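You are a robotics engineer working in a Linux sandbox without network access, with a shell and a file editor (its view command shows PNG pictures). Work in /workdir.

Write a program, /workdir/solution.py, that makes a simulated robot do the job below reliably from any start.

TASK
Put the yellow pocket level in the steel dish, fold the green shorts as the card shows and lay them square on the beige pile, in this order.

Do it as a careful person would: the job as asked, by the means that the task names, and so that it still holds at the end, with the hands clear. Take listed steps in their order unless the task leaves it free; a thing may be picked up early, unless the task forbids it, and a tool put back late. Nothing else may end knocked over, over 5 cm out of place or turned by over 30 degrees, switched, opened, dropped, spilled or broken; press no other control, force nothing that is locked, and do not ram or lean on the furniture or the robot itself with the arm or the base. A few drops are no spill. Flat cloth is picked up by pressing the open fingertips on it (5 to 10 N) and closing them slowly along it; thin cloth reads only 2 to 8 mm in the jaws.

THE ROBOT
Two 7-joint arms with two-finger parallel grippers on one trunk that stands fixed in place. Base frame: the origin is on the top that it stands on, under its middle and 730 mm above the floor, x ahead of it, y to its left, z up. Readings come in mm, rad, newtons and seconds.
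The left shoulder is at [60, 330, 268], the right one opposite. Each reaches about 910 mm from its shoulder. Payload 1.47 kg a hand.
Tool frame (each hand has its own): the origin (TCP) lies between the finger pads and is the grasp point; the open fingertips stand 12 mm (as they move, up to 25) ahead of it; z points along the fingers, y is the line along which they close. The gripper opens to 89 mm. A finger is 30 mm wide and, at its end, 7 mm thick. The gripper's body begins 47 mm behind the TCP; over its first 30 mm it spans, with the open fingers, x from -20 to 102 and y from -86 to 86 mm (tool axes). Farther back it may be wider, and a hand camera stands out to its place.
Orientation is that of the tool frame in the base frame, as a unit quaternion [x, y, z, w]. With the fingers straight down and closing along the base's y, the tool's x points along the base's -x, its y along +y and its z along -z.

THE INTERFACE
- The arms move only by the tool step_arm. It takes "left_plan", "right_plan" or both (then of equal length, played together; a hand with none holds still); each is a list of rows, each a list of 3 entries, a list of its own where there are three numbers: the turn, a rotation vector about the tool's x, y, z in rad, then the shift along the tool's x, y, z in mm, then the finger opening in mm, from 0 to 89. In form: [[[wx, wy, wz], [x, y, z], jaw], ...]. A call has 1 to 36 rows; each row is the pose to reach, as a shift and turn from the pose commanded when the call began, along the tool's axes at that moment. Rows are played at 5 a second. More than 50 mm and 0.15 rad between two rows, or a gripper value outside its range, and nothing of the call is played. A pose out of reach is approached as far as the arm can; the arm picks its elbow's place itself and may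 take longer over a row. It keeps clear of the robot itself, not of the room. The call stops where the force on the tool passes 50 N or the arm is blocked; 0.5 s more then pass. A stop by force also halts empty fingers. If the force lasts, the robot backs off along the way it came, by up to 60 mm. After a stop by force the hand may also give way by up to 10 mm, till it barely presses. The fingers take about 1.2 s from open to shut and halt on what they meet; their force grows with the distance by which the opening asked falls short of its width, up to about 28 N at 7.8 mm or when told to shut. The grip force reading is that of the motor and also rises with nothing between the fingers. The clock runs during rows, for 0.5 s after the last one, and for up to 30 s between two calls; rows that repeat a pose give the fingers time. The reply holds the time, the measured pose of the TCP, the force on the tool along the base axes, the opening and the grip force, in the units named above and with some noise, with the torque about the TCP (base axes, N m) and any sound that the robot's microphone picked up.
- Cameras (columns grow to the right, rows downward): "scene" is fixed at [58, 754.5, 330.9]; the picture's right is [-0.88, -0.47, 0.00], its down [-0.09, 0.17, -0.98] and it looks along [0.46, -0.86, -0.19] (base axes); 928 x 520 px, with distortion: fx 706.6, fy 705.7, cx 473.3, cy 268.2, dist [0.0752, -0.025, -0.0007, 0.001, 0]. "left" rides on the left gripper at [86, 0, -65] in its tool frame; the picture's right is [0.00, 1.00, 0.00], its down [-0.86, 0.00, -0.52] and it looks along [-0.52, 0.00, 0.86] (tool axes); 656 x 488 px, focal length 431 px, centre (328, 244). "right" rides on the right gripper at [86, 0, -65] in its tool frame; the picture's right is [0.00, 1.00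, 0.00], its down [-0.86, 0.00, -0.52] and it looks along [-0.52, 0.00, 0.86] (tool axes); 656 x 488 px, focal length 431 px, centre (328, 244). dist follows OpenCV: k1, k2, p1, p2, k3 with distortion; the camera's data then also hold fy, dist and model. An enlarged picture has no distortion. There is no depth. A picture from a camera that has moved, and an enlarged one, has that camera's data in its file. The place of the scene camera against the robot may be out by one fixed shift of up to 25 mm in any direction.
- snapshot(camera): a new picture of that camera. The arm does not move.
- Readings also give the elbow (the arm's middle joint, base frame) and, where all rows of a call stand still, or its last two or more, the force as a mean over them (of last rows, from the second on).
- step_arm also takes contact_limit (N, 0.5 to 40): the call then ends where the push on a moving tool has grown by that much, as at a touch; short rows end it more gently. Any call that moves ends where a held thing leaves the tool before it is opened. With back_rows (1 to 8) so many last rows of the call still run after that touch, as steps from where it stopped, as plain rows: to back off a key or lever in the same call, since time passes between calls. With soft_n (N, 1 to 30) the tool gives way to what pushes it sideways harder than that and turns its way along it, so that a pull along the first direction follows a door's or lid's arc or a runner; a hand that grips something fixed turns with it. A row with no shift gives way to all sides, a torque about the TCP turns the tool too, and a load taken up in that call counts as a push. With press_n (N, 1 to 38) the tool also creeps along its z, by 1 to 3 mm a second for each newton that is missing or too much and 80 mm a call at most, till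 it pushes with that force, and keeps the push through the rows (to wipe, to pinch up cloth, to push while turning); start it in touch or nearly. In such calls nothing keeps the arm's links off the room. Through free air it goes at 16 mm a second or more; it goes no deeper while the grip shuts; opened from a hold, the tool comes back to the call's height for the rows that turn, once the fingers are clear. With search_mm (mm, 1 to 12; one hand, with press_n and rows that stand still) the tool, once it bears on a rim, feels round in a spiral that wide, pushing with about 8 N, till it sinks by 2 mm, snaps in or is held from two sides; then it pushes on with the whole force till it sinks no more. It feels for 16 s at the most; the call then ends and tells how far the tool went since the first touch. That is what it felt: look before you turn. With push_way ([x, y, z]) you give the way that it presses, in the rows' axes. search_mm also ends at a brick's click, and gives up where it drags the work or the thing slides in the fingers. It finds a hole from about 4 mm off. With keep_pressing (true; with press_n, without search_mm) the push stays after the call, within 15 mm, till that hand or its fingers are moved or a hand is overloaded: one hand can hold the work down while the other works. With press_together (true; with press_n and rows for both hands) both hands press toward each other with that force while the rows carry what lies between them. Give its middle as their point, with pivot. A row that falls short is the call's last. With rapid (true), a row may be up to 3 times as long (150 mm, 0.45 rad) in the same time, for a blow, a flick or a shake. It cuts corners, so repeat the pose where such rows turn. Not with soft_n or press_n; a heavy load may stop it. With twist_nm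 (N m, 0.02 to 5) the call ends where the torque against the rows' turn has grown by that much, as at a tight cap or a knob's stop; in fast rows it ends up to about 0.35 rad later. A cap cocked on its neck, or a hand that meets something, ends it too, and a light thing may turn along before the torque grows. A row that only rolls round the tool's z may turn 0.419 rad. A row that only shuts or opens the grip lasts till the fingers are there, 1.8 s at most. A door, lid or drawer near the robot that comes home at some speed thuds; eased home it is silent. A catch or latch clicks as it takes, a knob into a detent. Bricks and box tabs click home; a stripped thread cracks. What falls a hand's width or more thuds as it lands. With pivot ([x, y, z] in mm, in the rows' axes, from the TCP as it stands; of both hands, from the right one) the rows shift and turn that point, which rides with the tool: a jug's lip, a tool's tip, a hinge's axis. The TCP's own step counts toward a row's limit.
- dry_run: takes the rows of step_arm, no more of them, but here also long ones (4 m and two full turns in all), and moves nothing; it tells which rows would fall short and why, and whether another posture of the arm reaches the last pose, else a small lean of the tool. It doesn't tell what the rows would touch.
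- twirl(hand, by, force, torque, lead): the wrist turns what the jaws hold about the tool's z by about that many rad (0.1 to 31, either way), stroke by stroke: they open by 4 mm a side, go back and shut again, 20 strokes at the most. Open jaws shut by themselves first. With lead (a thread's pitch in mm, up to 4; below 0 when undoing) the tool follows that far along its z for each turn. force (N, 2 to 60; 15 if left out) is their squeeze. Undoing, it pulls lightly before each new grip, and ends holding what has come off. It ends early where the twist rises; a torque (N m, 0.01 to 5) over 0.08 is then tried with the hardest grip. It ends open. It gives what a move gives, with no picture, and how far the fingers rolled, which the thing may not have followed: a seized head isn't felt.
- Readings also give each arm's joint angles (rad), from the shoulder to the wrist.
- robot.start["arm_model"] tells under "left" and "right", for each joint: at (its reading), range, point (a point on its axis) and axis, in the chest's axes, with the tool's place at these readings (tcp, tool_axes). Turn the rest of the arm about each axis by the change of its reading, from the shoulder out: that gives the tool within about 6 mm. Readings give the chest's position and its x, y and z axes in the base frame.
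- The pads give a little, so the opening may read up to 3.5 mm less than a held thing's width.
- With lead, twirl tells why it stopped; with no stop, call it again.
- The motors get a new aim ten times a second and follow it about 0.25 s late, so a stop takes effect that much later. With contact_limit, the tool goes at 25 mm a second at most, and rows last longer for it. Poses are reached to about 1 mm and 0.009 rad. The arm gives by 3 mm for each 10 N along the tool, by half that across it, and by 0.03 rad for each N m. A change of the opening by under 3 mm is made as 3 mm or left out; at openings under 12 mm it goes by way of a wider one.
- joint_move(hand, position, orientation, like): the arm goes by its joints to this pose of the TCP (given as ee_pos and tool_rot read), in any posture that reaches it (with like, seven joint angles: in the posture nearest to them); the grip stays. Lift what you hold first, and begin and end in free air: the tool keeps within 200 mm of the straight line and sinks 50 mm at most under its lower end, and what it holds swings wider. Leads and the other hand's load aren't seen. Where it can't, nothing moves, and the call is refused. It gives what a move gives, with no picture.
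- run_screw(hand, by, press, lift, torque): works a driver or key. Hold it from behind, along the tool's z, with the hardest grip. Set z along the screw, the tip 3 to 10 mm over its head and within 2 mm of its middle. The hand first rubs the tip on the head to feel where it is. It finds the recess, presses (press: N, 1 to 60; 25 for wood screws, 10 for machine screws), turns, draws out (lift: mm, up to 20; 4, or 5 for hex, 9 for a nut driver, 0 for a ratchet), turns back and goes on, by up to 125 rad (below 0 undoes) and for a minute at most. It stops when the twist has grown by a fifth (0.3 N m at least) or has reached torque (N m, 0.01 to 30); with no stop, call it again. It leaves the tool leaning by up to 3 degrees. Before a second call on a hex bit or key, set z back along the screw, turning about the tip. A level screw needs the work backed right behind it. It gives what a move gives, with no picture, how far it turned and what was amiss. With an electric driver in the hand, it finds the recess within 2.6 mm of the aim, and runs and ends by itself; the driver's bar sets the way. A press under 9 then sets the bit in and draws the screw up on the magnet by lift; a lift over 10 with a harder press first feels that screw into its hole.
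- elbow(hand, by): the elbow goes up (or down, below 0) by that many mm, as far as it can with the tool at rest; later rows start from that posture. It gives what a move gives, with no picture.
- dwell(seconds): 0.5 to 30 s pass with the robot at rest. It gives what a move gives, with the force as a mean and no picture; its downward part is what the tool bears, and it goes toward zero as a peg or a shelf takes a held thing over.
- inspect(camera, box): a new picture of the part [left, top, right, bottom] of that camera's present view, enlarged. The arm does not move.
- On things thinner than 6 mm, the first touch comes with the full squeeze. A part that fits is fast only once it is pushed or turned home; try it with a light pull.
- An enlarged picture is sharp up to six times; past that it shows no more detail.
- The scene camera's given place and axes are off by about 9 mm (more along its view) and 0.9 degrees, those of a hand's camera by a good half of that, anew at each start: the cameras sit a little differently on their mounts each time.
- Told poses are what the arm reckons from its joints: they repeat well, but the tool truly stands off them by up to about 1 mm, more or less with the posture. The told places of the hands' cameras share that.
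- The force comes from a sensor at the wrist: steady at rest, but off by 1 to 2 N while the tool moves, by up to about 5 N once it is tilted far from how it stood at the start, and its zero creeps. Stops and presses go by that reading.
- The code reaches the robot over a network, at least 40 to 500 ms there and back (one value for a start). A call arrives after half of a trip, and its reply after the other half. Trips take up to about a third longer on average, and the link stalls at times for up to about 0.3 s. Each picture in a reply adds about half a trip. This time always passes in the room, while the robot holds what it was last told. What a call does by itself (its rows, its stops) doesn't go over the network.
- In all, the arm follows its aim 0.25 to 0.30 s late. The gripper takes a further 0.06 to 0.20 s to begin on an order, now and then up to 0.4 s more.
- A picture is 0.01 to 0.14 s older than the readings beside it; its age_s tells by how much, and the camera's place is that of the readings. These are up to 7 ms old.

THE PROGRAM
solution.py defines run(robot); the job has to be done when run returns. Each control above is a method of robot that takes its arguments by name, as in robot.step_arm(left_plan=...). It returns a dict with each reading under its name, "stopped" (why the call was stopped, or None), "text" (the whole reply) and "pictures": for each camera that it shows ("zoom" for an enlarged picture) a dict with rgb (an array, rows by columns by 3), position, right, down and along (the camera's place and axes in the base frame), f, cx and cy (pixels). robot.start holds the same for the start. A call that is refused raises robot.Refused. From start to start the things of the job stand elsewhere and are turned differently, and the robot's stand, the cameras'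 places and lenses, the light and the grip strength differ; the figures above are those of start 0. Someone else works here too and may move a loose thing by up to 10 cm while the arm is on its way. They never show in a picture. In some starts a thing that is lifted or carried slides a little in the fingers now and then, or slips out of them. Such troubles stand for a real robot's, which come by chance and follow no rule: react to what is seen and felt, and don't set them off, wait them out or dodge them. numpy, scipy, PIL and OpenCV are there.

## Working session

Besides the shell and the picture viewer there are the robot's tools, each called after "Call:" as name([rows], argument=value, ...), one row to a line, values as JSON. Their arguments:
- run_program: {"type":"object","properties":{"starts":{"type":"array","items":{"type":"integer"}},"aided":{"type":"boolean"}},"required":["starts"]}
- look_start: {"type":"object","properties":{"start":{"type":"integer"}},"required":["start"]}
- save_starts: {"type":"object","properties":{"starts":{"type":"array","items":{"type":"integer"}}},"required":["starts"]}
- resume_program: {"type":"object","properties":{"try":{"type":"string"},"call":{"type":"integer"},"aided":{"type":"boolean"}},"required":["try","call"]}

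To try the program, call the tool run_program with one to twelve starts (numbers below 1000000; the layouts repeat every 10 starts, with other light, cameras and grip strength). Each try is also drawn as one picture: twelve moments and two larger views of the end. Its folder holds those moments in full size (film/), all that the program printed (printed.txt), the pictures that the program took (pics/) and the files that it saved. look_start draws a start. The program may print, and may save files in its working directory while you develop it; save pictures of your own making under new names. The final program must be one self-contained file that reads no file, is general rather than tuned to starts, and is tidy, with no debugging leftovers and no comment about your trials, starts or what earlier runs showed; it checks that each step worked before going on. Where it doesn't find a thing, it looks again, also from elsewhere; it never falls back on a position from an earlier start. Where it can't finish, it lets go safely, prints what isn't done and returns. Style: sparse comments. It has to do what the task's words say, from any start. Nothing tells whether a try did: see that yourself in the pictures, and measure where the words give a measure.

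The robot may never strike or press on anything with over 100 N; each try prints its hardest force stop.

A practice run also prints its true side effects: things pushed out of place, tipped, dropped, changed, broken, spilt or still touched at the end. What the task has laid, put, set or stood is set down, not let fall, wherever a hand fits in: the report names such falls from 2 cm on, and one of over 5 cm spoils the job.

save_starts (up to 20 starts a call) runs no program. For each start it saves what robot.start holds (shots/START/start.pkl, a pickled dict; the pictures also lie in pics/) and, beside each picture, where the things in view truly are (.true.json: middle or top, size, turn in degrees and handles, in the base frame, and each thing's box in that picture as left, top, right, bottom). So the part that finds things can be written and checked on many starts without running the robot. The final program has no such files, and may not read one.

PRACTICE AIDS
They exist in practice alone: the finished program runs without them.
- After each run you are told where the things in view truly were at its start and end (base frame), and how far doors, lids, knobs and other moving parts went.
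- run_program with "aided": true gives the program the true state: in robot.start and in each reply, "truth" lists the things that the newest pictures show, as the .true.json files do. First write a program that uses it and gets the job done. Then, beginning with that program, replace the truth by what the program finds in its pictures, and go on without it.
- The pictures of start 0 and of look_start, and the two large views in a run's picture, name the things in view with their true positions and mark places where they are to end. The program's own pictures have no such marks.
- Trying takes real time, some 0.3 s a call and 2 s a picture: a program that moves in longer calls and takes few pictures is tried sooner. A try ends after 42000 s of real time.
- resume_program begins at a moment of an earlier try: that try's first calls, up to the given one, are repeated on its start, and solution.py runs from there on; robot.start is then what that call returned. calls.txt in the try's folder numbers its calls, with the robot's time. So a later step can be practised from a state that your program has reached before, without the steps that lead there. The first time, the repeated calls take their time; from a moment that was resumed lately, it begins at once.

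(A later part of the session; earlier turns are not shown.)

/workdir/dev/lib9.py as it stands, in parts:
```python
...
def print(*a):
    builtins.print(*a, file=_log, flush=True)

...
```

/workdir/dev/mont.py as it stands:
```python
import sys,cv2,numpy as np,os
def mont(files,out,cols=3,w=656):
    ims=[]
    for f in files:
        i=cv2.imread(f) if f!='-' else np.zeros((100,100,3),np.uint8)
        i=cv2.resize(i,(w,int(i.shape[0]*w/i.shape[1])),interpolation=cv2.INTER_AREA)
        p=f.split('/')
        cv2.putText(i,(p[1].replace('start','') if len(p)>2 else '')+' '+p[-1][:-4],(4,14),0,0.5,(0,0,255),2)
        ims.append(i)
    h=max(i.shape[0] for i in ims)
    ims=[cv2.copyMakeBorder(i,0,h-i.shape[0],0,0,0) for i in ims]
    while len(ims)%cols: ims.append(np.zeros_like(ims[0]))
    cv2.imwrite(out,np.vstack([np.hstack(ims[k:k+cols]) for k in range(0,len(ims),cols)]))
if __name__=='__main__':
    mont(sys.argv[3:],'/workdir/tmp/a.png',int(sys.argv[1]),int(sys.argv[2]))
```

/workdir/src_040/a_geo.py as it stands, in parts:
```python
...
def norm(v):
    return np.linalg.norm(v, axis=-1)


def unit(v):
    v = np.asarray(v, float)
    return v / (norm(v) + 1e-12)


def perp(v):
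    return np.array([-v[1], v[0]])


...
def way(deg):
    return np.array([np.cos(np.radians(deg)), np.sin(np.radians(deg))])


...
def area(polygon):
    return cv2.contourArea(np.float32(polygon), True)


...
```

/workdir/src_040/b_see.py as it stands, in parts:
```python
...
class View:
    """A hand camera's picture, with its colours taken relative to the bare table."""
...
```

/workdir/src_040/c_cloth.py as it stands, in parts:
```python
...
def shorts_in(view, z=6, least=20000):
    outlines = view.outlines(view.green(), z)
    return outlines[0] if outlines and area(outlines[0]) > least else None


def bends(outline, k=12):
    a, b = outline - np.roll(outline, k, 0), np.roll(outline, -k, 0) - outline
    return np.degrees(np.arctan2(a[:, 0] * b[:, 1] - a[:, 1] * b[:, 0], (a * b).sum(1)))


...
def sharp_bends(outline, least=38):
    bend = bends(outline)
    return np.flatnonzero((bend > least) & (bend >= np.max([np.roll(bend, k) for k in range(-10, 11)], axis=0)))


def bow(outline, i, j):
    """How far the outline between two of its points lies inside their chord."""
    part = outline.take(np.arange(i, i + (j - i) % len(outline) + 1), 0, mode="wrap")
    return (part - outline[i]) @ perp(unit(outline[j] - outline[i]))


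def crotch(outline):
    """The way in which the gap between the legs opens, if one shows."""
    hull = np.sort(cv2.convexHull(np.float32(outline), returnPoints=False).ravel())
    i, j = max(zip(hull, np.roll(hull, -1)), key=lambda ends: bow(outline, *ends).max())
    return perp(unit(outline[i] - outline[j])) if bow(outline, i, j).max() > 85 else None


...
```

```bash
cd /workdir/src; sed -n 285,318p f_job.py; cat ../tmp/ed.py; ls ../tmp | head -100; cat ../tmp/p.py; cat ../runs/041_start201/log.txt | cut -c1-220 | grep -v "place\|  q \|touch" | head -90
```

```text
        self.arms.take_stock(HANDS)
        while span < most:
            tension = (self.arms.force("right") - self.arms.force("left")) @ unit(self.arms.pos("left") - self.arms.pos("right")) / 2
            if tension > 1.1:
                break
            span = min(span + step, most)
            self.carry(frame, make_lay(span).stations[:1])
        glance(self)  #dev
        self.carry(frame, make_lay(span).stations[1:2], 36)
        self.carry(frame, make_lay(span).stations[2:], 40)
        return frame

    def release(self, hands, jaw=44, back=60):
        arms = self.arms
        arms.go({hand: (None, None, jaw) for hand in hands}, {hand: (arms.pos(hand) - back * arms.told[hand][1][:, 2],) for hand in hands}, step=30)

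    def let_go(self):
        """Sets down whatever the hands hold, over free table, and lifts them."""
        arms = self.arms
        holding = [hand for hand in HANDS if arms.holds(hand)]
        if holding and self.site and any(arms.pos(hand)[2] > 120 for hand in holding):
            with suppress(Trouble):
                self.travel({})
                self.carry(self.room_for(loose_lay(holding)), loose_lay(holding).stations, 30)
        if holding:
            self.release(holding)
        arms.go({hand: (at(arms.pos(hand), max(arms.pos(hand)[2], SAFE)), None, OPEN) for hand in HANDS})

    def outline_below(self, xy, hand=None, height=680, z=6):
        outline = shorts_in(self.look_down(xy, hand, height), z)
        outline = ghost_outline(self, outline)  #dev
        if outline is None:
            raise Trouble("the shorts are not where they should be")
        return outline
def sub(f,a,b):
    f='/workdir/src/'+f.removesuffix('.py')+'.py'; s=open(f).read(); assert s.count(a)==1,(f,s.count(a),a); open(f,'w').write(s.replace(a,b))
def block(f,start,end,new):
    f='/workdir/src/'+f.removesuffix('.py')+'.py'; s=open(f).read(); assert s.count(start)==1,(f,start); i=s.index(start); j=s.index(end,i+1) if end else len(s); open(f,'w').write(s[:i]+new+s[j:])
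B.png
C.png
a.png
b.png
b0.png
b1.png
b2.png
c.png
card.py
cardmove.py
d.png
dc.py
e1.py
e27.py
e28.py
e30.py
e31.py
e32.py
e37.py
e38.py
e39.py
e40.py
ed.py
f.png
fm.py
g.py
ghost_solution.py
ik.py
ik2.py
ik3.py
keep_solution.py
log.txt
m0.png
m1.png
m208.png
m213.png
o.py
p.py
plan.py
plan2.py
plan3.py
plan4.py
q.py
r.py
rm.py
s1.py
s2.py
s3.py
sites.pkl
t1.py
t10.py
t2.py
t3.py
t4.py
t5.py
t6.py
t7.py
t8.py
v27.py
v32.py
log=print; V={}
import sys,json,glob,time
exec(open('/workdir/src/a_geo.py').read()); exec(open('/workdir/src/b_see.py').read()); exec(open('/workdir/src/c_cloth.py').read())
np.set_printoptions(precision=1,suppress=True,linewidth=200)
def load(f):
    j=json.load(open(f[:-4]+'.json')); j['rgb']=cv2.imread(f)[:,:,::-1].copy(); return View(j)
def survey(k):
    return [load(f) for f in sorted(glob.glob(f'/workdir/runs/010_start{20+k}/pics/0*t.png')) if '000_' not in f]
def truth(k):
    T={}
    for t in json.load(open(f'/workdir/runs/010_start{20+k}/truth.json')):
        for e in t or []:
            if 'centre' in e or e['name'] not in T: T.setdefault(e['name'],e); T[e['name']]=e if 'centre' in e else T[e['name']]
    return T
def rect(view, centre, theta, half, mm, z=8.0):
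    s = np.arange(half, -half, -mm)
    U, V = np.meshgrid(s, s, indexing="ij")
    P = np.array(centre[:2]) + U[..., None] * way(theta) + V[..., None] * way(theta + 90)
    px = view.pixel(np.dstack([P, np.full_like(U, z)])).astype(np.float32)
    return cv2.remap(view.rgb, px[..., 0], px[..., 1], cv2.INTER_LINEAR)[:,:,::-1].copy()
def fs(f): return 'None' if f is None else '(%.0f,%.0f,%.1f)'%(*f.origin,f.yaw)
variant {'jaw': 76}
   dish score 0.159
   pile miss 1.1
survey (536,530,6.0) (144,-164,10.0) (109,770,-4.2) (373,-66,138.3) [311.9 213.8]
calibrate left [3.9 1.5] [array([316.3, 209.1]), array([313.9, 214.5])] [array([310.9, 199. , 579.9]), array([312.3, 199.7, 580.1])]
calibrate right [7.1 0.2] [array([365. , -70.3]), array([372.3, -63.4])] [array([ 373.1, -148.4,  579.7]), array([ 374.1, -149.3,  579.1])]
   dish score 0.157
level (372,-73,138.2) dish (142,-162,10.0) [159.1 197. ]
      T yellow pocke centre=[373,-72,16] yaw=-42
      T steel dish top=[140,-160,4] yaw=-80
      T steel dish centre=[140,-160,10] yaw=-80
   level gripped t=41.1 real=116 | r [367, -69, 29] g18.0 F[-0.1, 0.1, 0.0]
   !! stopped in row 1 (right hand): the force on the tool changed by as much as was asked; the commanded pose now lies on the row's line, as far along as the tool got
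   !! stopped in row 1 (right hand): the force on the tool changed by as much as was asked; the commanded pose now lies on the row's line, as far along as the tool got
   level carried t=47.6 real=139 | r [142, -163, 41] g18.0 F[-0.3, 0.0, -0.4]
   dish score 0.146
level (144,-163,9.0) dish (144,-170,10.0) [-32.1 -33.9]
      T yellow pocke centre=[147,-164,20] yaw=10
      T steel dish top=[140,-160,4] yaw=-80
      T steel dish centre=[140,-160,10] yaw=-80
== k01A t=57.4 real=173 area 58527
      T green work s centre=[303,218,27] own_corners=[[271,243,1],[242,140,1],[433,172,2],[341,286,1]] top_z=97 lies_open=0.24
   corner right [457.9 170.7] -> [463.9 173.9] 113
   pinched t=76.3 real=703 | r [439, 189, 29] g4.0 F[-2.2, -0.7, 8.9]
   q
   carried t=84.8 real=947 | r [495, -398, 299] g3.2 F[-0.8, 0.3, -0.7]
== k02T t=87.8 real=1032 area 89785
      T green work s centre=[396,-262,66] own_corners=[[217,-41,5],[344,-253,6],[527,-419,259],[525,-277,29]] top_z=294 lies_open=0.35
   corner left [231.3 -12.2] -> [228.3   1.9] 129
   pinched t=104.6 real=1572 | l [239, -26, 29] g6.4 F[-1.5, -1.0, 7.9] | r [495, -398, 299] g3.2 F[-0.5, 0.2, -1.0]
   carried t=108.4 real=1688 | l [294, 180, 516] g4.0 F[-0.4, -0.8, -0.7] | r [295, -296, 518] g3.2 F[-0.3, 0.2, -1.6]
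      T green work s centre=[297,-96,330] own_corners=[[283,171,476],[269,-221,44],[316,-322,478],[363,-127,247]] top_z=513 lies_open=0.21
   carried t=110.7 real=1755 | l [206, 165, 501] g4.0 F[0.0, -0.8, -1.0] | r [205, -285, 501] g3.2 F[-0.1, 0.7, -1.6]
   carried t=114.9 real=1897 | l [589, 184, 74] g4.0 F[0.0, 0.2, 0.0] | r [590, -305, 76] g3.2 F[-0.6, -0.4, 0.4]
== k03B t=121.8 real=2103 area 143812
      T green work s centre=[522,-99,13] own_corners=[[580,177,32],[228,-220,11],[643,-356,5],[612,-133,2]] top_z=67 lies_open=0.59
   q
   carried t=133.2 real=2913 | l [379, 529, 302] g4.0 F[-0.2, -0.3, -1.0]
== k04T t=136.2 real=2994 area 87932
      T green work s centre=[332,280,63] own_corners=[[368,523,259],[219,5,15],[304,84,1],[379,327,2]] top_z=293 lies_open=0.34
      T folded beige centre=[227,604,24] yaw=-95
      T folded beige centre=[207,599,8] yaw=-98
   corner right [218.8   5.4] -> [223.4  -2.9] 97
   pinched t=149.5 real=3356 | l [379, 529, 302] g4.0 F[-0.2, -0.6, -0.9] | r [238, 25, 27] g10.4 F[0.0, 0.5, 8.9]
   carried t=153.5 real=3462 | l [280, 224, 521] g4.0 F[-0.3, -0.2, -1.0] | r [282, -256, 517] g9.2 F[-0.3, 0.2, -1.3]
      T green work s centre=[283,-1,277] own_corners=[[271,217,478],[278,-273,507],[291,-160,49],[354,152,108]] top_z=518 lies_open=0.18
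   carried t=155.2 real=3499 | l [190, 210, 500] g4.0 F[-0.2, -0.1, -1.2] | r [190, -239, 501] g9.2 F[0.0, 0.1, -1.2]
   carried t=159.4 real=3606 | l [573, 231, 74] g4.0 F[-0.2, -0.1, 0.2] | r [570, -259, 72] g9.2 F[-0.6, -0.4, -0.1]
== k05B t=166.2 real=3745 area 151544
      T green work s centre=[454,1,12] own_corners=[[563,225,35],[567,-277,63],[232,-152,19],[321,150,2]] top_z=74 lies_open=0.62
== k06H t=172.7 real=3810 area 153843
      T green work s centre=[453,1,11] own_corners=[[563,225,35],[523,-262,8],[232,-152,19],[321,150,2]] top_z=69 lies_open=0.62
   corner left [281.8 169.2] -> [283.9 170. ] 122
   corner right [ 227.4 -155.8] -> [ 233.  -162.1] 97
   pinched t=187.1 real=4051 | l [302, 142, 28] g10.4 F[1.0, 0.3, 8.7] | r [258, -138, 28] g4.0 F[2.1, 0.6, 8.0]
   carried t=191.1 real=4167 | l [281, 158, 557] g10.0 F[0.4, -0.4, -1.3] | r [319, -110, 554] g3.6 F[-0.6, -0.1, -1.6]
   carried t=192.1 real=4192 | l [278, 167, 560] g10.0 F[0.0, -0.6, -1.3] | r [318, -116, 560] g3.6 F[-0.2, -0.2, -1.6]
   carried t=193.1 real=4212 | l [276, 172, 560] g10.0 F[0.1, -2.6, -1.1] | r [318, -121, 561] g3.6 F[-0.6, 2.2, -1.6]
      T green work s centre=[296,28,329] own_corners=[[308,208,104],[366,-159,104],[318,-129,561],[248,174,530]] top_z=580 lies_open=0.14
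   carried t=195.4 real=4266 | l [69, 143, 507] g10.0 F[0.5, -3.4, -1.1] | r [110, -151, 508] g3.6 F[-0.7, 2.9, -1.8]
   carried t=199.7 real=4385 | l [520, 211, 33] g10.0 F[-0.1, -4.3, 0.3] | r [560, -86, 36] g3.6 F[-2.1, 3.0, 4.5]
== k07C t=209.4 real=4522 area 196606
      T green work s centre=[350,30,9] own_corners=[[158,214,1],[200,-242,6],[596,-77,17],[510,217,45]] top_z=46 lies_open=0.8
spread (571,84,15.1) area 196606 widths [243.5 229.9 264.6 241.5] hems [-426.   52. -454.  -12.]
   stroked t=221.4 real=4650 | r [157, 11, 28] g20.0 F[0.8, 2.0, 4.6]
   hems [-452.    8. -460.  -14.]
   pinched t=245.9 real=4939 | l [160, -32, 28] g4.0 F[0.2, 0.5, 8.1] | r [547, 80, 28] g7.6 F[-2.2, -1.5, 9.2]
   carried t=248.9 real=5019 | l [154, 90, 376] g4.0 F[0.8, -0.4, -2.1] | r [561, 32, 313] g7.2 F[-1.6, -0.1, -1.1]
      T green work s centre=[336,60,212] own_corners=[[110,94,118],[81,64,116],[546,27,132],[541,89,149]] top_z=365 lies_open=0.15
   !! stopped in row 4 (right hand): the held thing left the tool; the commanded pose is now the measured one
   carried t=250.5 real=5057 | l [136, -35, 350] g4.0 F[-0.1, 0.0, -1.5] | r [544, -93, 282] g0.0 F[-0.2, -0.2, -0.3]
TROUBLE the cloth slipped out of the fingers
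   q
   carried t=259.6 real=5282 | l [358, 197, 80] g4.0 F[-0.2, -0.3, -0.1]
== k08A t=265.1 real=5340 area 50261
      T green work s centre=[287,64,27] own_corners=[[231,136,2],[214,133,2],[256,-68,9],[316,72,2]] top_z=85 lies_open=0.2
   corner right [408.7 207.6] -> [416.8 205.5] 106
   pinched t=279.2 real=5554 | r [392, 200, 29] g3.6 F[-0.2, 0.1, 8.3]
   q
   carried t=286.7 real=5727 | r [496, -402, 298] g3.6 F[-0.2, 0.2, -1.8]
== k09T t=289.8 real=5795 area 43557
      T green work s centre=[451,-322,77] own_corners=[[551,-328,71],[543,-317,72],[379,-185,13],[459,-222,1]] top_z=295 lies_open=0.18
   corner left [ 382.4 -186.3] -> [ 374. -178.] 105
   pinched t=306.2 real=6175 | l [387, -207, 30] g6.8 F[-1.0, -2.0, 7.7] | r [496, -401, 298] g3.6 F[-0.1, 0.1, -1.9]
   carried t=310.4 real=6288 | l [295, 110, 518] g4.8 F[0.0, -0.6, -1.0] | r [295, -234, 518] g3.6 F[-0.2, 0.0, -1.4]
   carried t=311.4 real=6312 | l [295, 135, 520] g4.8 F[0.1, -0.9, -1.1] | r [296, -254, 520] g3.6 F[-0.2, 0.5, -1.5]
   carried t=312.4 real=6336 | l [295, 154, 520] g5.2 F[0.0, -3.3, -1.0] | r [295, -274, 519] g3.6 F[0.0, 2.7, -1.9]
      T green work s centre=[296,-76,380] own_corners=[[294,-330,289],[344,-219,282],[296,176,499],[270,68,208]] top_z=525 lies_open=0.17
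   carried t=313.9 real=6375 | l [206, 154, 501] g5.2 F[-0.1, -3.1, -1.1] | r [206, -275, 500] g3.6 F[-0.1, 2.4, -1.6]
   carried t=317.9 real=6576 | l [588, 161, 76] g5.2 F[0.1, -3.8, -0.1] | r [590, -276, 75] g3.6 F[-0.6, 3.3, -0.1]
```

```bash
cd /workdir; grep -h "nipped" runs/041_*/log.txt runs/040_*/log.txt runs/039_*/log.txt 2>/dev/null | cut -c1-100; for t in A B H C D; do echo -n "$t: "; grep -h "== k..$t" runs/03[1-9]_*/log.txt runs/04*/log.txt | awk '{printf "%d\n", $NF/1000}' | sort -n | tr '\n' ' '; echo; done; grep -h "track askew\|slant\|proud" runs/041_*/log.txt | cut -c1-140 | head -70
```

```text
   nipped 15 t=342.1 real=7287 | l [462, 264, 72] g2.4 F[-1.3, 0.6, 1.2]
   nipped 10 t=352.8 real=7659 | l [462, 264, 67] g3.5 F[-0.9, 0.4, 0.4]
   nipped 15 t=380.6 real=6608 | l [414, 463, 71] g7.6 F[-0.8, 1.0, 0.8]
   nipped 15 t=404.6 real=7093 | l [449, 489, 72] g9.6 F[0.0, -0.4, 0.2]
   nipped 15 t=437.2 real=8340 | l [298, 618, 72] g0.0 F[0.1, -0.1, 1.0]
   nipped 10 t=450.2 real=8854 | l [298, 619, 68] g3.8 F[-0.8, -0.5, 4.8]
   nipped 15 t=352.7 real=6787 | l [446, 545, 72] g6.0 F[-0.6, -0.1, 0.7]
   nipped 15 t=358.2 real=7137 | l [295, 564, 72] g2.1 F[-0.2, 0.5, 0.8]
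   nipped 10 t=370.6 real=7574 | l [295, 564, 67] g3.1 F[-0.4, 0.4, 0.9]
   nipped 15 t=332.6 real=6028 | l [420, 492, 72] g7.9 F[-0.9, 0.3, 0.1]
   nipped 15 t=343.9 real=6966 | l [500, 356, 72] g0.0 F[0.0, -0.2, 0.1]
   nipped 10 t=350.4 real=7171 | l [500, 356, 66] g0.0 F[0.0, -0.1, -0.1]
   nipped 5 t=357.0 real=7397 | l [501, 356, 62] g0.0 F[-0.2, 0.1, 1.5]
   nipped 0 t=368.1 real=7827 | l [502, 356, 62] g6.3 F[-3.1, -0.3, 9.8]
   nipped 15 t=363.7 real=6686 | l [406, 499, 71] g5.1 F[-0.2, -0.4, 0.5]
   nipped 20 t=313.9 real=5991 | l [473, 256, 76] g0.0 F[0.5, 0.1, -0.5]
   nipped 15 t=318.8 real=6122 | l [473, 256, 71] g0.0 F[0.3, 0.3, -0.1]
   nipped 10 t=323.4 real=6292 | l [473, 257, 67] g4.0 F[-0.4, 0.4, 3.0]
   nipped 15 t=345.2 real=6492 | l [327, 551, 71] g4.0 F[-0.4, 0.2, 0.1]
   nipped 15 t=422.9 real=7933 | l [428, 458, 72] g3.5 F[-0.4, 0.1, 1.6]
   nipped 20 t=324.1 real=5636 | l [508, 541, 76] g0.0 F[-0.3, 0.2, -0.1]
   nipped 15 t=328.6 real=5798 | l [508, 542, 71] g0.0 F[0.1, 0.3, 0.1]
   nipped 10 t=333.5 real=5956 | l [508, 541, 66] g0.0 F[0.2, 0.2, -0.1]
   nipped 5 t=339.0 real=6135 | l [508, 541, 62] g0.0 F[-0.2, 0.8, 1.4]
   nipped 0 t=348.6 real=6516 | l [510, 542, 60] g1.6 F[0.2, 0.5, 3.7]
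   nipped 20 t=394.0 real=7103 | l [551, 506, 76] g0.0 F[-0.2, 0.3, 0.2]
   nipped 15 t=407.8 real=7517 | l [551, 506, 71] g2.0 F[0.0, 0.3, 0.2]
   nipped 10 t=365.6 real=7089 | l [422, 433, 66] g0.0 F[-0.3, -0.4, 0.8]
   nipped 5 t=371.8 real=7309 | l [424, 434, 66] g2.8 F[1.7, 1.6, 7.6]
   nipped 20 t=399.6 real=6703 | l [307, 564, 76] g0.0 F[-0.5, 0.3, 0.1]
   nipped 15 t=424.1 real=7435 | l [307, 565, 71] g0.0 F[-0.2, 0.3, -0.1]
   nipped 10 t=439.2 real=7923 | l [307, 565, 67] g3.6 F[-0.2, -0.2, 1.1]
   nipped 10 t=350.1 real=7118 | l [361, 407, 67] g3.1 F[-0.8, 0.1, 0.3]
   nipped 20 t=294.8 real=5988 | l [281, 570, 76] g4.8 F[-0.6, 0.0, 0.1]
   nipped 15 t=346.6 real=7170 | l [302, 578, 72] g4.2 F[-1.0, 0.4, 0.9]
A: 50 55 55 55 55 56 56 56 56 56 56 56 56 56 56 57 57 57 57 57 57 57 57 57 57 57 57 57 57 57 57 57 58 58 58 58 58 58 58 58 58 58 58 58 58 58 58 58 58 58 58 58 59 59 59 59 59 60 61 61 64 65 65 68 69 72 72 72 72 73 74 75 76 76 77 77 78 78 78 79 79 79 80 80 80 82 83 83 88 94 104 111 114 114 114 114 114 158 
B: 74 74 77 77 78 78 82 84 84 87 89 90 92 93 94 95 98 99 100 101 103 106 106 106 106 106 106 106 106 106 106 106 106 106 106 106 107 107 109 110 110 110 110 112 116 116 119 120 121 121 122 122 122 123 123 124 124 125 126 126 126 126 128 128 128 128 129 130 131 131 131 131 132 134 134 135 135 135 138 138 138 139 139 140 142 143 143 151 152 163 
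H: 66 93 104 106 114 116 118 118 119 122 123 124 125 125 128 129 131 132 133 133 133 134 135 136 137 137 138 138 138 140 141 142 143 144 146 148 149 150 152 153 154 155 158 158 158 163 164 165 168 170 183 183 183 183 183 183 183 183 183 183 183 183 183 183 183 
C: 97 111 130 170 172 175 182 183 183 186 188 193 195 195 195 195 195 195 195 195 195 195 195 195 196 196 202 203 204 205 205 207 207 209 211 212 212 214 214 215 216 216 218 218 218 218 218 220 222 
D: 103 108 108 109 110 111 112 113 113 113 114 114 115 115 115 115 116 117 117 117 117 117 117 117 117 117 117 117 117 117 117 117 117 117 118 118 119 119 120 121 122 122 123 130 
   track askew -0.0 pushed 0 lengths [0. 0.] pulls [135.7 142.7]
   track askew -0.1 pushed 0 lengths [35.5  0. ] pulls [102.8 142.8]
   track askew -0.3 pushed 0 lengths [34.4  0. ] pulls [159.7 103.3]
   track askew -0.1 pushed 18 lengths [0. 0.] pulls [112.5 154.9]
   track askew -0.1 pushed 15 lengths [46.  0.] pulls [98.7 94.4]
   track askew -0.0 pushed 17 lengths [33.7  0. ] pulls [149.7 133.7]
   slant 26 drawn 7 [-245.5  -26. ] [-271.5 -213.9]
   proud [  7.6 -11.9  -5.6   0.5] size [  2.  -11.4] turn 2.0 miss 5.4
   proud [  7.9 -10.2  -4.9   2.4] size [ 3.  -7.8] turn 2.4 miss 4.4
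   track askew -0.0 pushed 0 lengths [12.  0.] pulls [120.8 120.3]
   track askew -0.0 pushed 0 lengths [47.5  0. ] pulls [133.8 151.4]
   track askew -0.4 pushed 0 lengths [81.8  0. ] pulls [122.4 103.1]
   track askew 0.1 pushed 0 lengths [59.9  0. ] pulls [101.4 127.6]
   track askew -0.5 pushed 0 lengths [104.6   0. ] pulls [107.9 141.5]
   track askew -1.1 pushed 8 lengths [41.3  0. ] pulls [149.1 109.2]
   slant 26 drawn 14 [-245.5  -26. ] [-271.5 -219.3]
   proud [ 15.2 -27.1 -17.5  -6.7] size [ -2.3 -33.7] turn -1.2 miss 10.6
   track askew -0.3 pushed 6 lengths [0. 0.] pulls [132.  135.8]
   track askew -0.1 pushed 11 lengths [44.9  0. ] pulls [ 99.5 134.6]
   track askew -0.7 pushed 15 lengths [97.  0.] pulls [ 97.7 103.2]
   track askew -1.0 pushed 19 lengths [12.2  0. ] pulls [110.5 135.4]
   track askew 0.7 pushed 27 lengths [88.4  0. ] pulls [ 99.  125.6]
   track askew -0.3 pushed 24 lengths [50.7  0. ] pulls [111.6 120.2]
   slant 25 drawn 9 [-245.9  -26. ] [-271.1 -219.1]
   proud [ 15.9 -20.5 -13.2   1.7] size [  2.7 -18.8] turn -1.3 miss 7.4
   proud [ 17.6 -21.2 -14.7  -1. ] size [  2.9 -22.2] turn -0.7 miss 6.3
   track askew -2.0 pushed 15 lengths [ 57.  132.6] pulls [ 85.  140.7]
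   track askew -1.0 pushed 15 lengths [  8.1 159.4] pulls [ 70.4 143.3]
   track askew 0.2 pushed 20 lengths [  0.  136.7] pulls [157.3 133.8]
   track askew -0.5 pushed 28 lengths [85.8 52.8] pulls [135.   96.6]
   track askew -0.1 pushed 25 lengths [108.4  98.7] pulls [ 93.9 140.5]
   track askew -0.8 pushed 23 lengths [ 93.2 138.1] pulls [ 84.9 151.1]
   slant 26 drawn 172 [-245.5  -26. ] [-271.5 -205.8]
   proud [ 18.8   7.6 -14.6  -3.4] size [4.2 4.2] turn -2.7 miss 4.3
   proud [ 21.    8.7 -14.8  -3.4] size [6.2 5.3] turn -2.6 miss 4.1
   track askew -0.4 pushed 24 lengths [0. 0.] pulls [118.9 161.1]
   track askew -1.7 pushed 21 lengths [38.8  0. ] pulls [138.  115.7]
   track askew -1.3 pushed 25 lengths [67.6  0. ] pulls [114.  123.5]
   track askew -0.2 pushed 22 lengths [82.  0.] pulls [139.4  97.5]
   track askew -2.2 pushed 27 lengths [33.5  0. ] pulls [ 77.7 140.1]
   track askew -1.2 pushed 28 lengths [105.7   0. ] pulls [115.8 160.7]
   slant 26 drawn 51 [-245.5  -26. ] [-271.5 -209.4]
   proud [ 20.1 -28.7 -23.7   2.8] size [ -3.6 -25.9] turn -4.8 miss 12.1
   track askew 0.5 pushed 0 lengths [  0.  206.4] pulls [162.2 118.7]
   track askew -1.0 pushed 0 lengths [  0. 245.] pulls [159.7 121.9]
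   track askew -0.2 pushed 0 lengths [  0.  242.8] pulls [137.4 117.3]
   track askew 2.3 pushed 0 lengths [  0.  224.2] pulls [ 98.7 130.1]
   track askew -0.7 pushed 18 lengths [ 49.3 251.8] pulls [103.9 123.9]
   track askew 0.3 pushed 17 lengths [ 66.8 205.2] pulls [113.6 110.3]
   slant 12 drawn 194 [-252.6  -26. ] [-264.4 -221. ]
   proud [ 4.4 13.1  0.8  0.3] size [ 5.2 13.4] turn -0.6 miss 6.0
   proud [ 7.9 13.3  1.2 -1.8] size [ 9.1 11.6] turn -1.8 miss 5.4
   track askew -0.1 pushed 0 lengths [30.5  0. ] pulls [143.6 151.5]
   track askew -0.2 pushed 0 lengths [69.4  0. ] pulls [138.9 122.2]
   track askew -0.5 pushed 0 lengths [85.4  0. ] pulls [121.4 134.6]
   track askew -0.4 pushed 0 lengths [64.7  0. ] pulls [163.1 153.6]
   track askew -1.7 pushed 0 lengths [52.9  0. ] pulls [108.1 120.6]
   track askew 0.3 pushed 0 lengths [110.9   0. ] pulls [134.  100.8]
   slant 23 drawn 31 [-246.9  -26. ] [-270.1 -223.1]
   proud [  6.4 -15.3  -8.1   0.6] size [ -1.7 -14.7] turn 1.1 miss 5.3
   proud [  6.  -15.2  -7.5  -0.4] size [ -1.5 -15.6] turn 1.2 miss 4.7
   track askew -0.0 pushed 0 lengths [0. 0.] pulls [121.2 161.2]
   track askew 0.1 pushed 12 lengths [0. 0.] pulls [ 97.6 142.7]
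   track askew -0.1 pushed 15 lengths [46.  0.] pulls [98.7 94.4]
   track askew -0.4 pushed 0 lengths [30.8  0. ] pulls [ 90.9 147.2]
   track askew -0.4 pushed 25 lengths [33.2  0. ] pulls [129.4 162.4]
   track askew 0.0 pushed 20 lengths [81.8  0. ] pulls [ 85.8 153.2]
   slant 24 drawn 7 [-246.6  -26. ] [-270.4 -221.5]
   proud [ 5.6  3.6 15.3  7.8] size [20.9 11.5] turn 4.1 miss 3.9
   proud [ 6.3  4.8 18.2  8.7] size [24.5 13.4] turn 4.0 miss 3.7
```

```bash
cd /workdir; for s in 201 214 216 207 208 202 203 205; do echo "--- $s"; grep "== k\|TROUBLE\|PASSED\|nipped" runs/041_start$s/log.txt | awk '{ if ($1=="==") printf "%s(%d) ", substr($2,4), $NF/1000; else printf "[%s %s %s] ", $1,$2,$3}'; echo; done; cat tmp/t7.py
```

```text
--- 201
A(58) T(89) B(143) T(87) B(151) H(153) C(196) [TROUBLE the cloth] A(50) T(43) B(92) T(75) B(82) T(99) B(100) 
--- 214
A(58) T(64) B(112) H(116) C(175) D(103) [TROUBLE the legs] A(104) T(50) [TROUBLE the corner] A(65) C(130) T(57) B(94) H(93) 
--- 216
A(58) T(76) [TROUBLE the cloth] A(73) C(97) C(111) [TROUBLE a grip] A(111) T(71) B(131) H(155) C(205) D(113) [TROUBLE the legs] A(114) T(67) B(123) H(146) 
--- 207
A(57) T(90) B(131) H(158) C(220) D(121) F(69) F(70) [PASSED  ] [TROUBLE once more] A(78) [nipped 15 t=332.6] [TROUBLE the cloth] A(61) T(41) B(90) H(128) 
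--- 208
A(59) T(82) B(139) H(137) C(203) D(117) F(74) F(75) [TROUBLE the shorts] A(83) [nipped 15 t=343.9] [nipped 10 t=350.4] [nipped 5 t=357.0] [nipped 0 t=368.1] [TROUBLE the cloth] A(61) [TROUBLE the corner] A(64) T(58) B(140) 
--- 202
A(59) T(77) B(120) H(149) C(211) D(116) F(62) [TROUBLE the shorts] A(69) [nipped 15 t=380.6] T(73) B(107) H(106) 
--- 203
A(57) T(94) B(138) H(168) C(218) D(117) F(65) F(66) [TROUBLE the shorts] A(74) [nipped 15 t=404.6] T(94) B(110) H(104) 
--- 205
A(56) T(69) B(103) H(118) C(207) D(110) F(61) [TROUBLE the shorts] A(68) [nipped 15 t=352.7] T(88) B(110) H(119) 
exec(open('/workdir/tmp/p.py').read())
import re
tiles=[]
for d in sorted(glob.glob('/workdir/runs/041_start*'))+sorted(glob.glob('/workdir/runs/039_start*')):
    L=open(d+'/log.txt').read()
    tr=re.findall(r'^track .* \((\S+?),(\S+?),(\S+?)\)$',L,re.M)
    if not tr: continue
    pile=Frame([float(tr[0][0]),float(tr[0][1])],float(tr[0][2]))
    sh=re.search(r'calibrate left \[(.*?)\]',L); sh=np.array(sh.group(1).split(),float) if sh else np.zeros(2)
    fs_=[f for f in sorted(glob.glob(d+'/pics/*_left.png')) if abs(json.load(open(f[:-4]+'.json'))['position'][2]-558)<7]
    f=fs_[0]; j=json.load(open(f[:-4]+'.json')); j['rgb']=cv2.imread(f)[:,:,::-1].copy(); v=View(j,sh)
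    g=v.green(); mb,ml,mr=np.median(v.blue[g]),np.median(v.light[g]),np.median(v.red[g])
    ch=-v.blue*v.light; strict=g&(ch>0.62*np.median(ch[g]))
    o0=pile.into(v.outlines(g,44)[0]); o1=pile.into(v.outlines(strict,44)[0])
    print(d[-12:],'blue %.2f light %.2f red %.2f'%(mb,ml,mr),np.r_[o0.min(0),o0.max(0)],np.r_[o1.min(0),o1.max(0)]-np.r_[o0.min(0),o0.max(0)])
    if d.endswith(('208','200','204','206')):
        G=pile.out(np.dstack(np.meshgrid(np.arange(330,-70,-1.),np.arange(50,-350,-1.),indexing='ij')))
        im=np.clip(np.dstack([v.from_above(v.rgb[...,k],G,44) for k in (2,1,0)])*1.5,0,255).astype(np.uint8)
        for o,c in((o0,(0,0,255)),(o1,(255,0,0))): cv2.polylines(im,[np.int32(np.c_[50-o[:,1],330-o[:,0]])],True,c,1)
        a=[np.clip(v.from_above(x,G,44)*s,0,255).astype(np.uint8) for x,s in((-v.blue,400),(-v.red,1000),(v.light,500))]
        tiles.append(np.hstack([im]+[cv2.cvtColor(x,cv2.COLOR_GRAY2BGR) for x in a]))
cv2.imwrite('/workdir/tmp/a.png',np.vstack(tiles[1:]))
```

```bash
cd /workdir; F=""; for s in 202 203 205 207; do F="$F $(ls runs/041_start$s/k*.png | tail -3 | tr '\n' ' ')"; done; python3 dev/mont.py 6 300 $F; for s in 202 203 205; do grep -A1 "== k..H" runs/041_start$s/log.txt | tail -2 | cut -c1-200; done
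```

```text
== k11H t=469.7 real=8803 area 106649
      T green work s centre=[247,4,15] own_corners=[[157,-155,60],[149,174,4],[448,146,9],[304,-157,4]] top_z=77 lies_open=0.43
== k12H t=496.5 real=9175 area 104507
      T green work s centre=[282,59,14] own_corners=[[249,-188,1],[170,228,8],[466,235,20],[345,-73,10]] top_z=59 lies_open=0.44
== k11H t=437.6 real=8966 area 119608
      T green work s centre=[276,23,20] own_corners=[[125,-196,9],[143,132,2],[469,171,9],[400,-164,24]] top_z=84 lies_open=0.51
```

View /workdir/tmp/a.png

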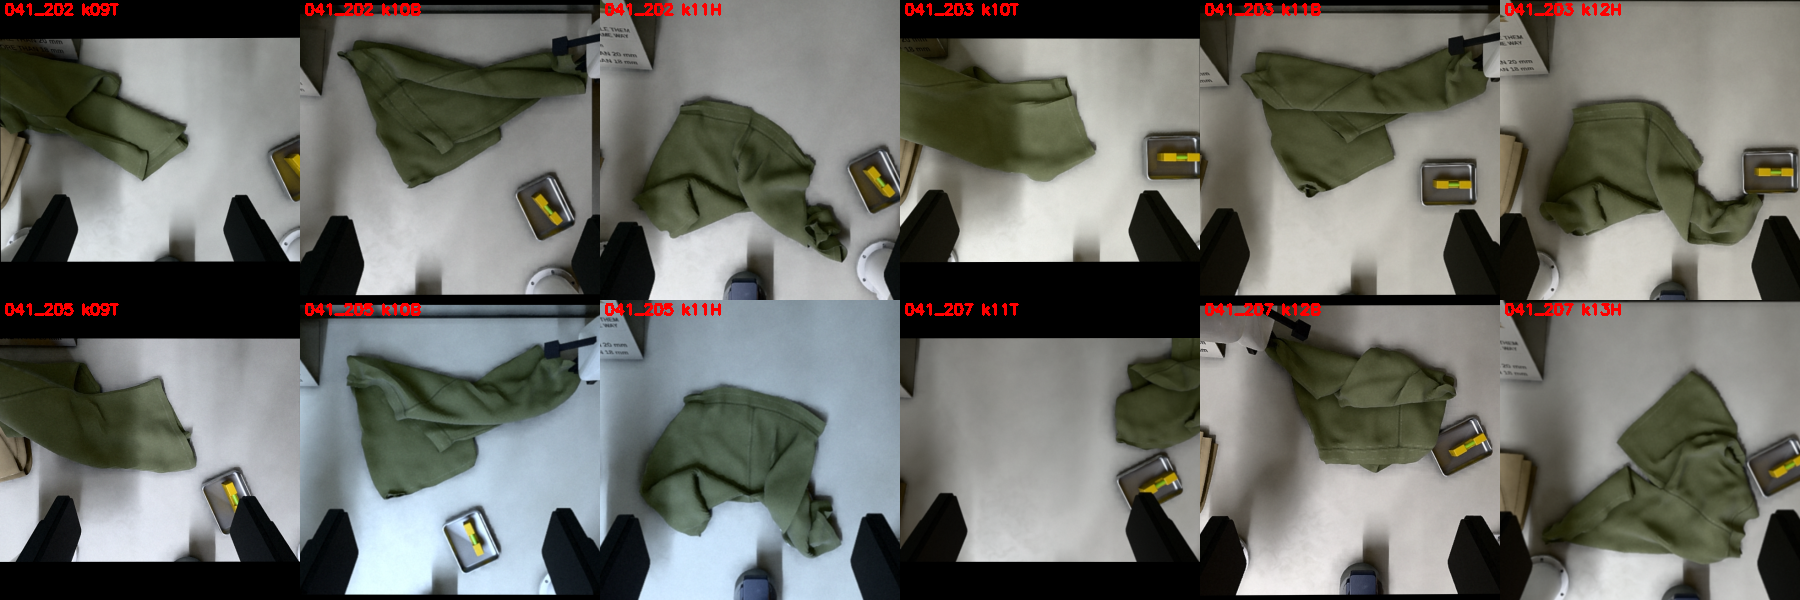

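```bash
cd /workdir; cat > tmp/t9.py <<'E'
exec(open('/workdir/tmp/p.py').read())
for f in ['202/k11H','203/k12H','205/k11H','207/k12B']:
    im=cv2.imread('/workdir/runs/041_start'+f+'.png'); m=im.shape[0]
    v=View(dict(rgb=im[:,:,::-1],right=[0,-1,0],down=[-1,0,0],along=[0,0,-1],position=np.array([0,0,1100.]),f=1000,cx=m/2,cy=m/2))
    o=shorts_in(v,0); bend=bends(o); n=len(o); legs=crotch(o); print(f,area(o),legs)
    for i in sharp_bends(o,25):
        for j in sharp_bends(o,25):
            ch=o[j]-o[i]; inw=perp(unit(ch))
            if 240<norm(ch)<420 and inw@way(180 if f[-1]=='B' else 0)<-0.7:
                b=bow(o,i,j)
                if np.abs(b).max()<80: print('  ',o[i],o[j],'ch %.0f bends %.0f %.0f sag %.0f %.0f seams %.2f %.2f legs %s'%(norm(ch),bend[i],bend[j],b.min(),b.max(),unit(o[(i-55)%n]-o[i])@inw,unit(o[(j+55)%n]-o[j])@inw,None if legs is None else round(inw@legs,2)))
E
python3 tmp/t9.py
```

```text
202/k11H 106884.16282106155 [-1.   0.1]
   [ -32. -154.] [105.6 163.9] ch 346 bends 57 61 sag -59 0 seams 0.99 1.00 legs 0.96
203/k12H 104850.05144414399 [ 0.7 -0.7]
205/k11H 120177.999927327 [-1.   0.2]
   [  59.5 -180.4] [126.  156.7] ch 344 bends 67 67 sag -48 0 seams 0.99 0.94 legs 1.0
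207/k12B 90327.89914902073 None
   [-23.1  68. ] [   4.7 -199.1] ch 269 bends 51 26 sag -43 0 seams 0.97 0.93 legs None
   [-52.8 -61.3] [ 130.7 -252.8] ch 265 bends 47 80 sag -55 7 seams 0.83 1.00 legs None
```

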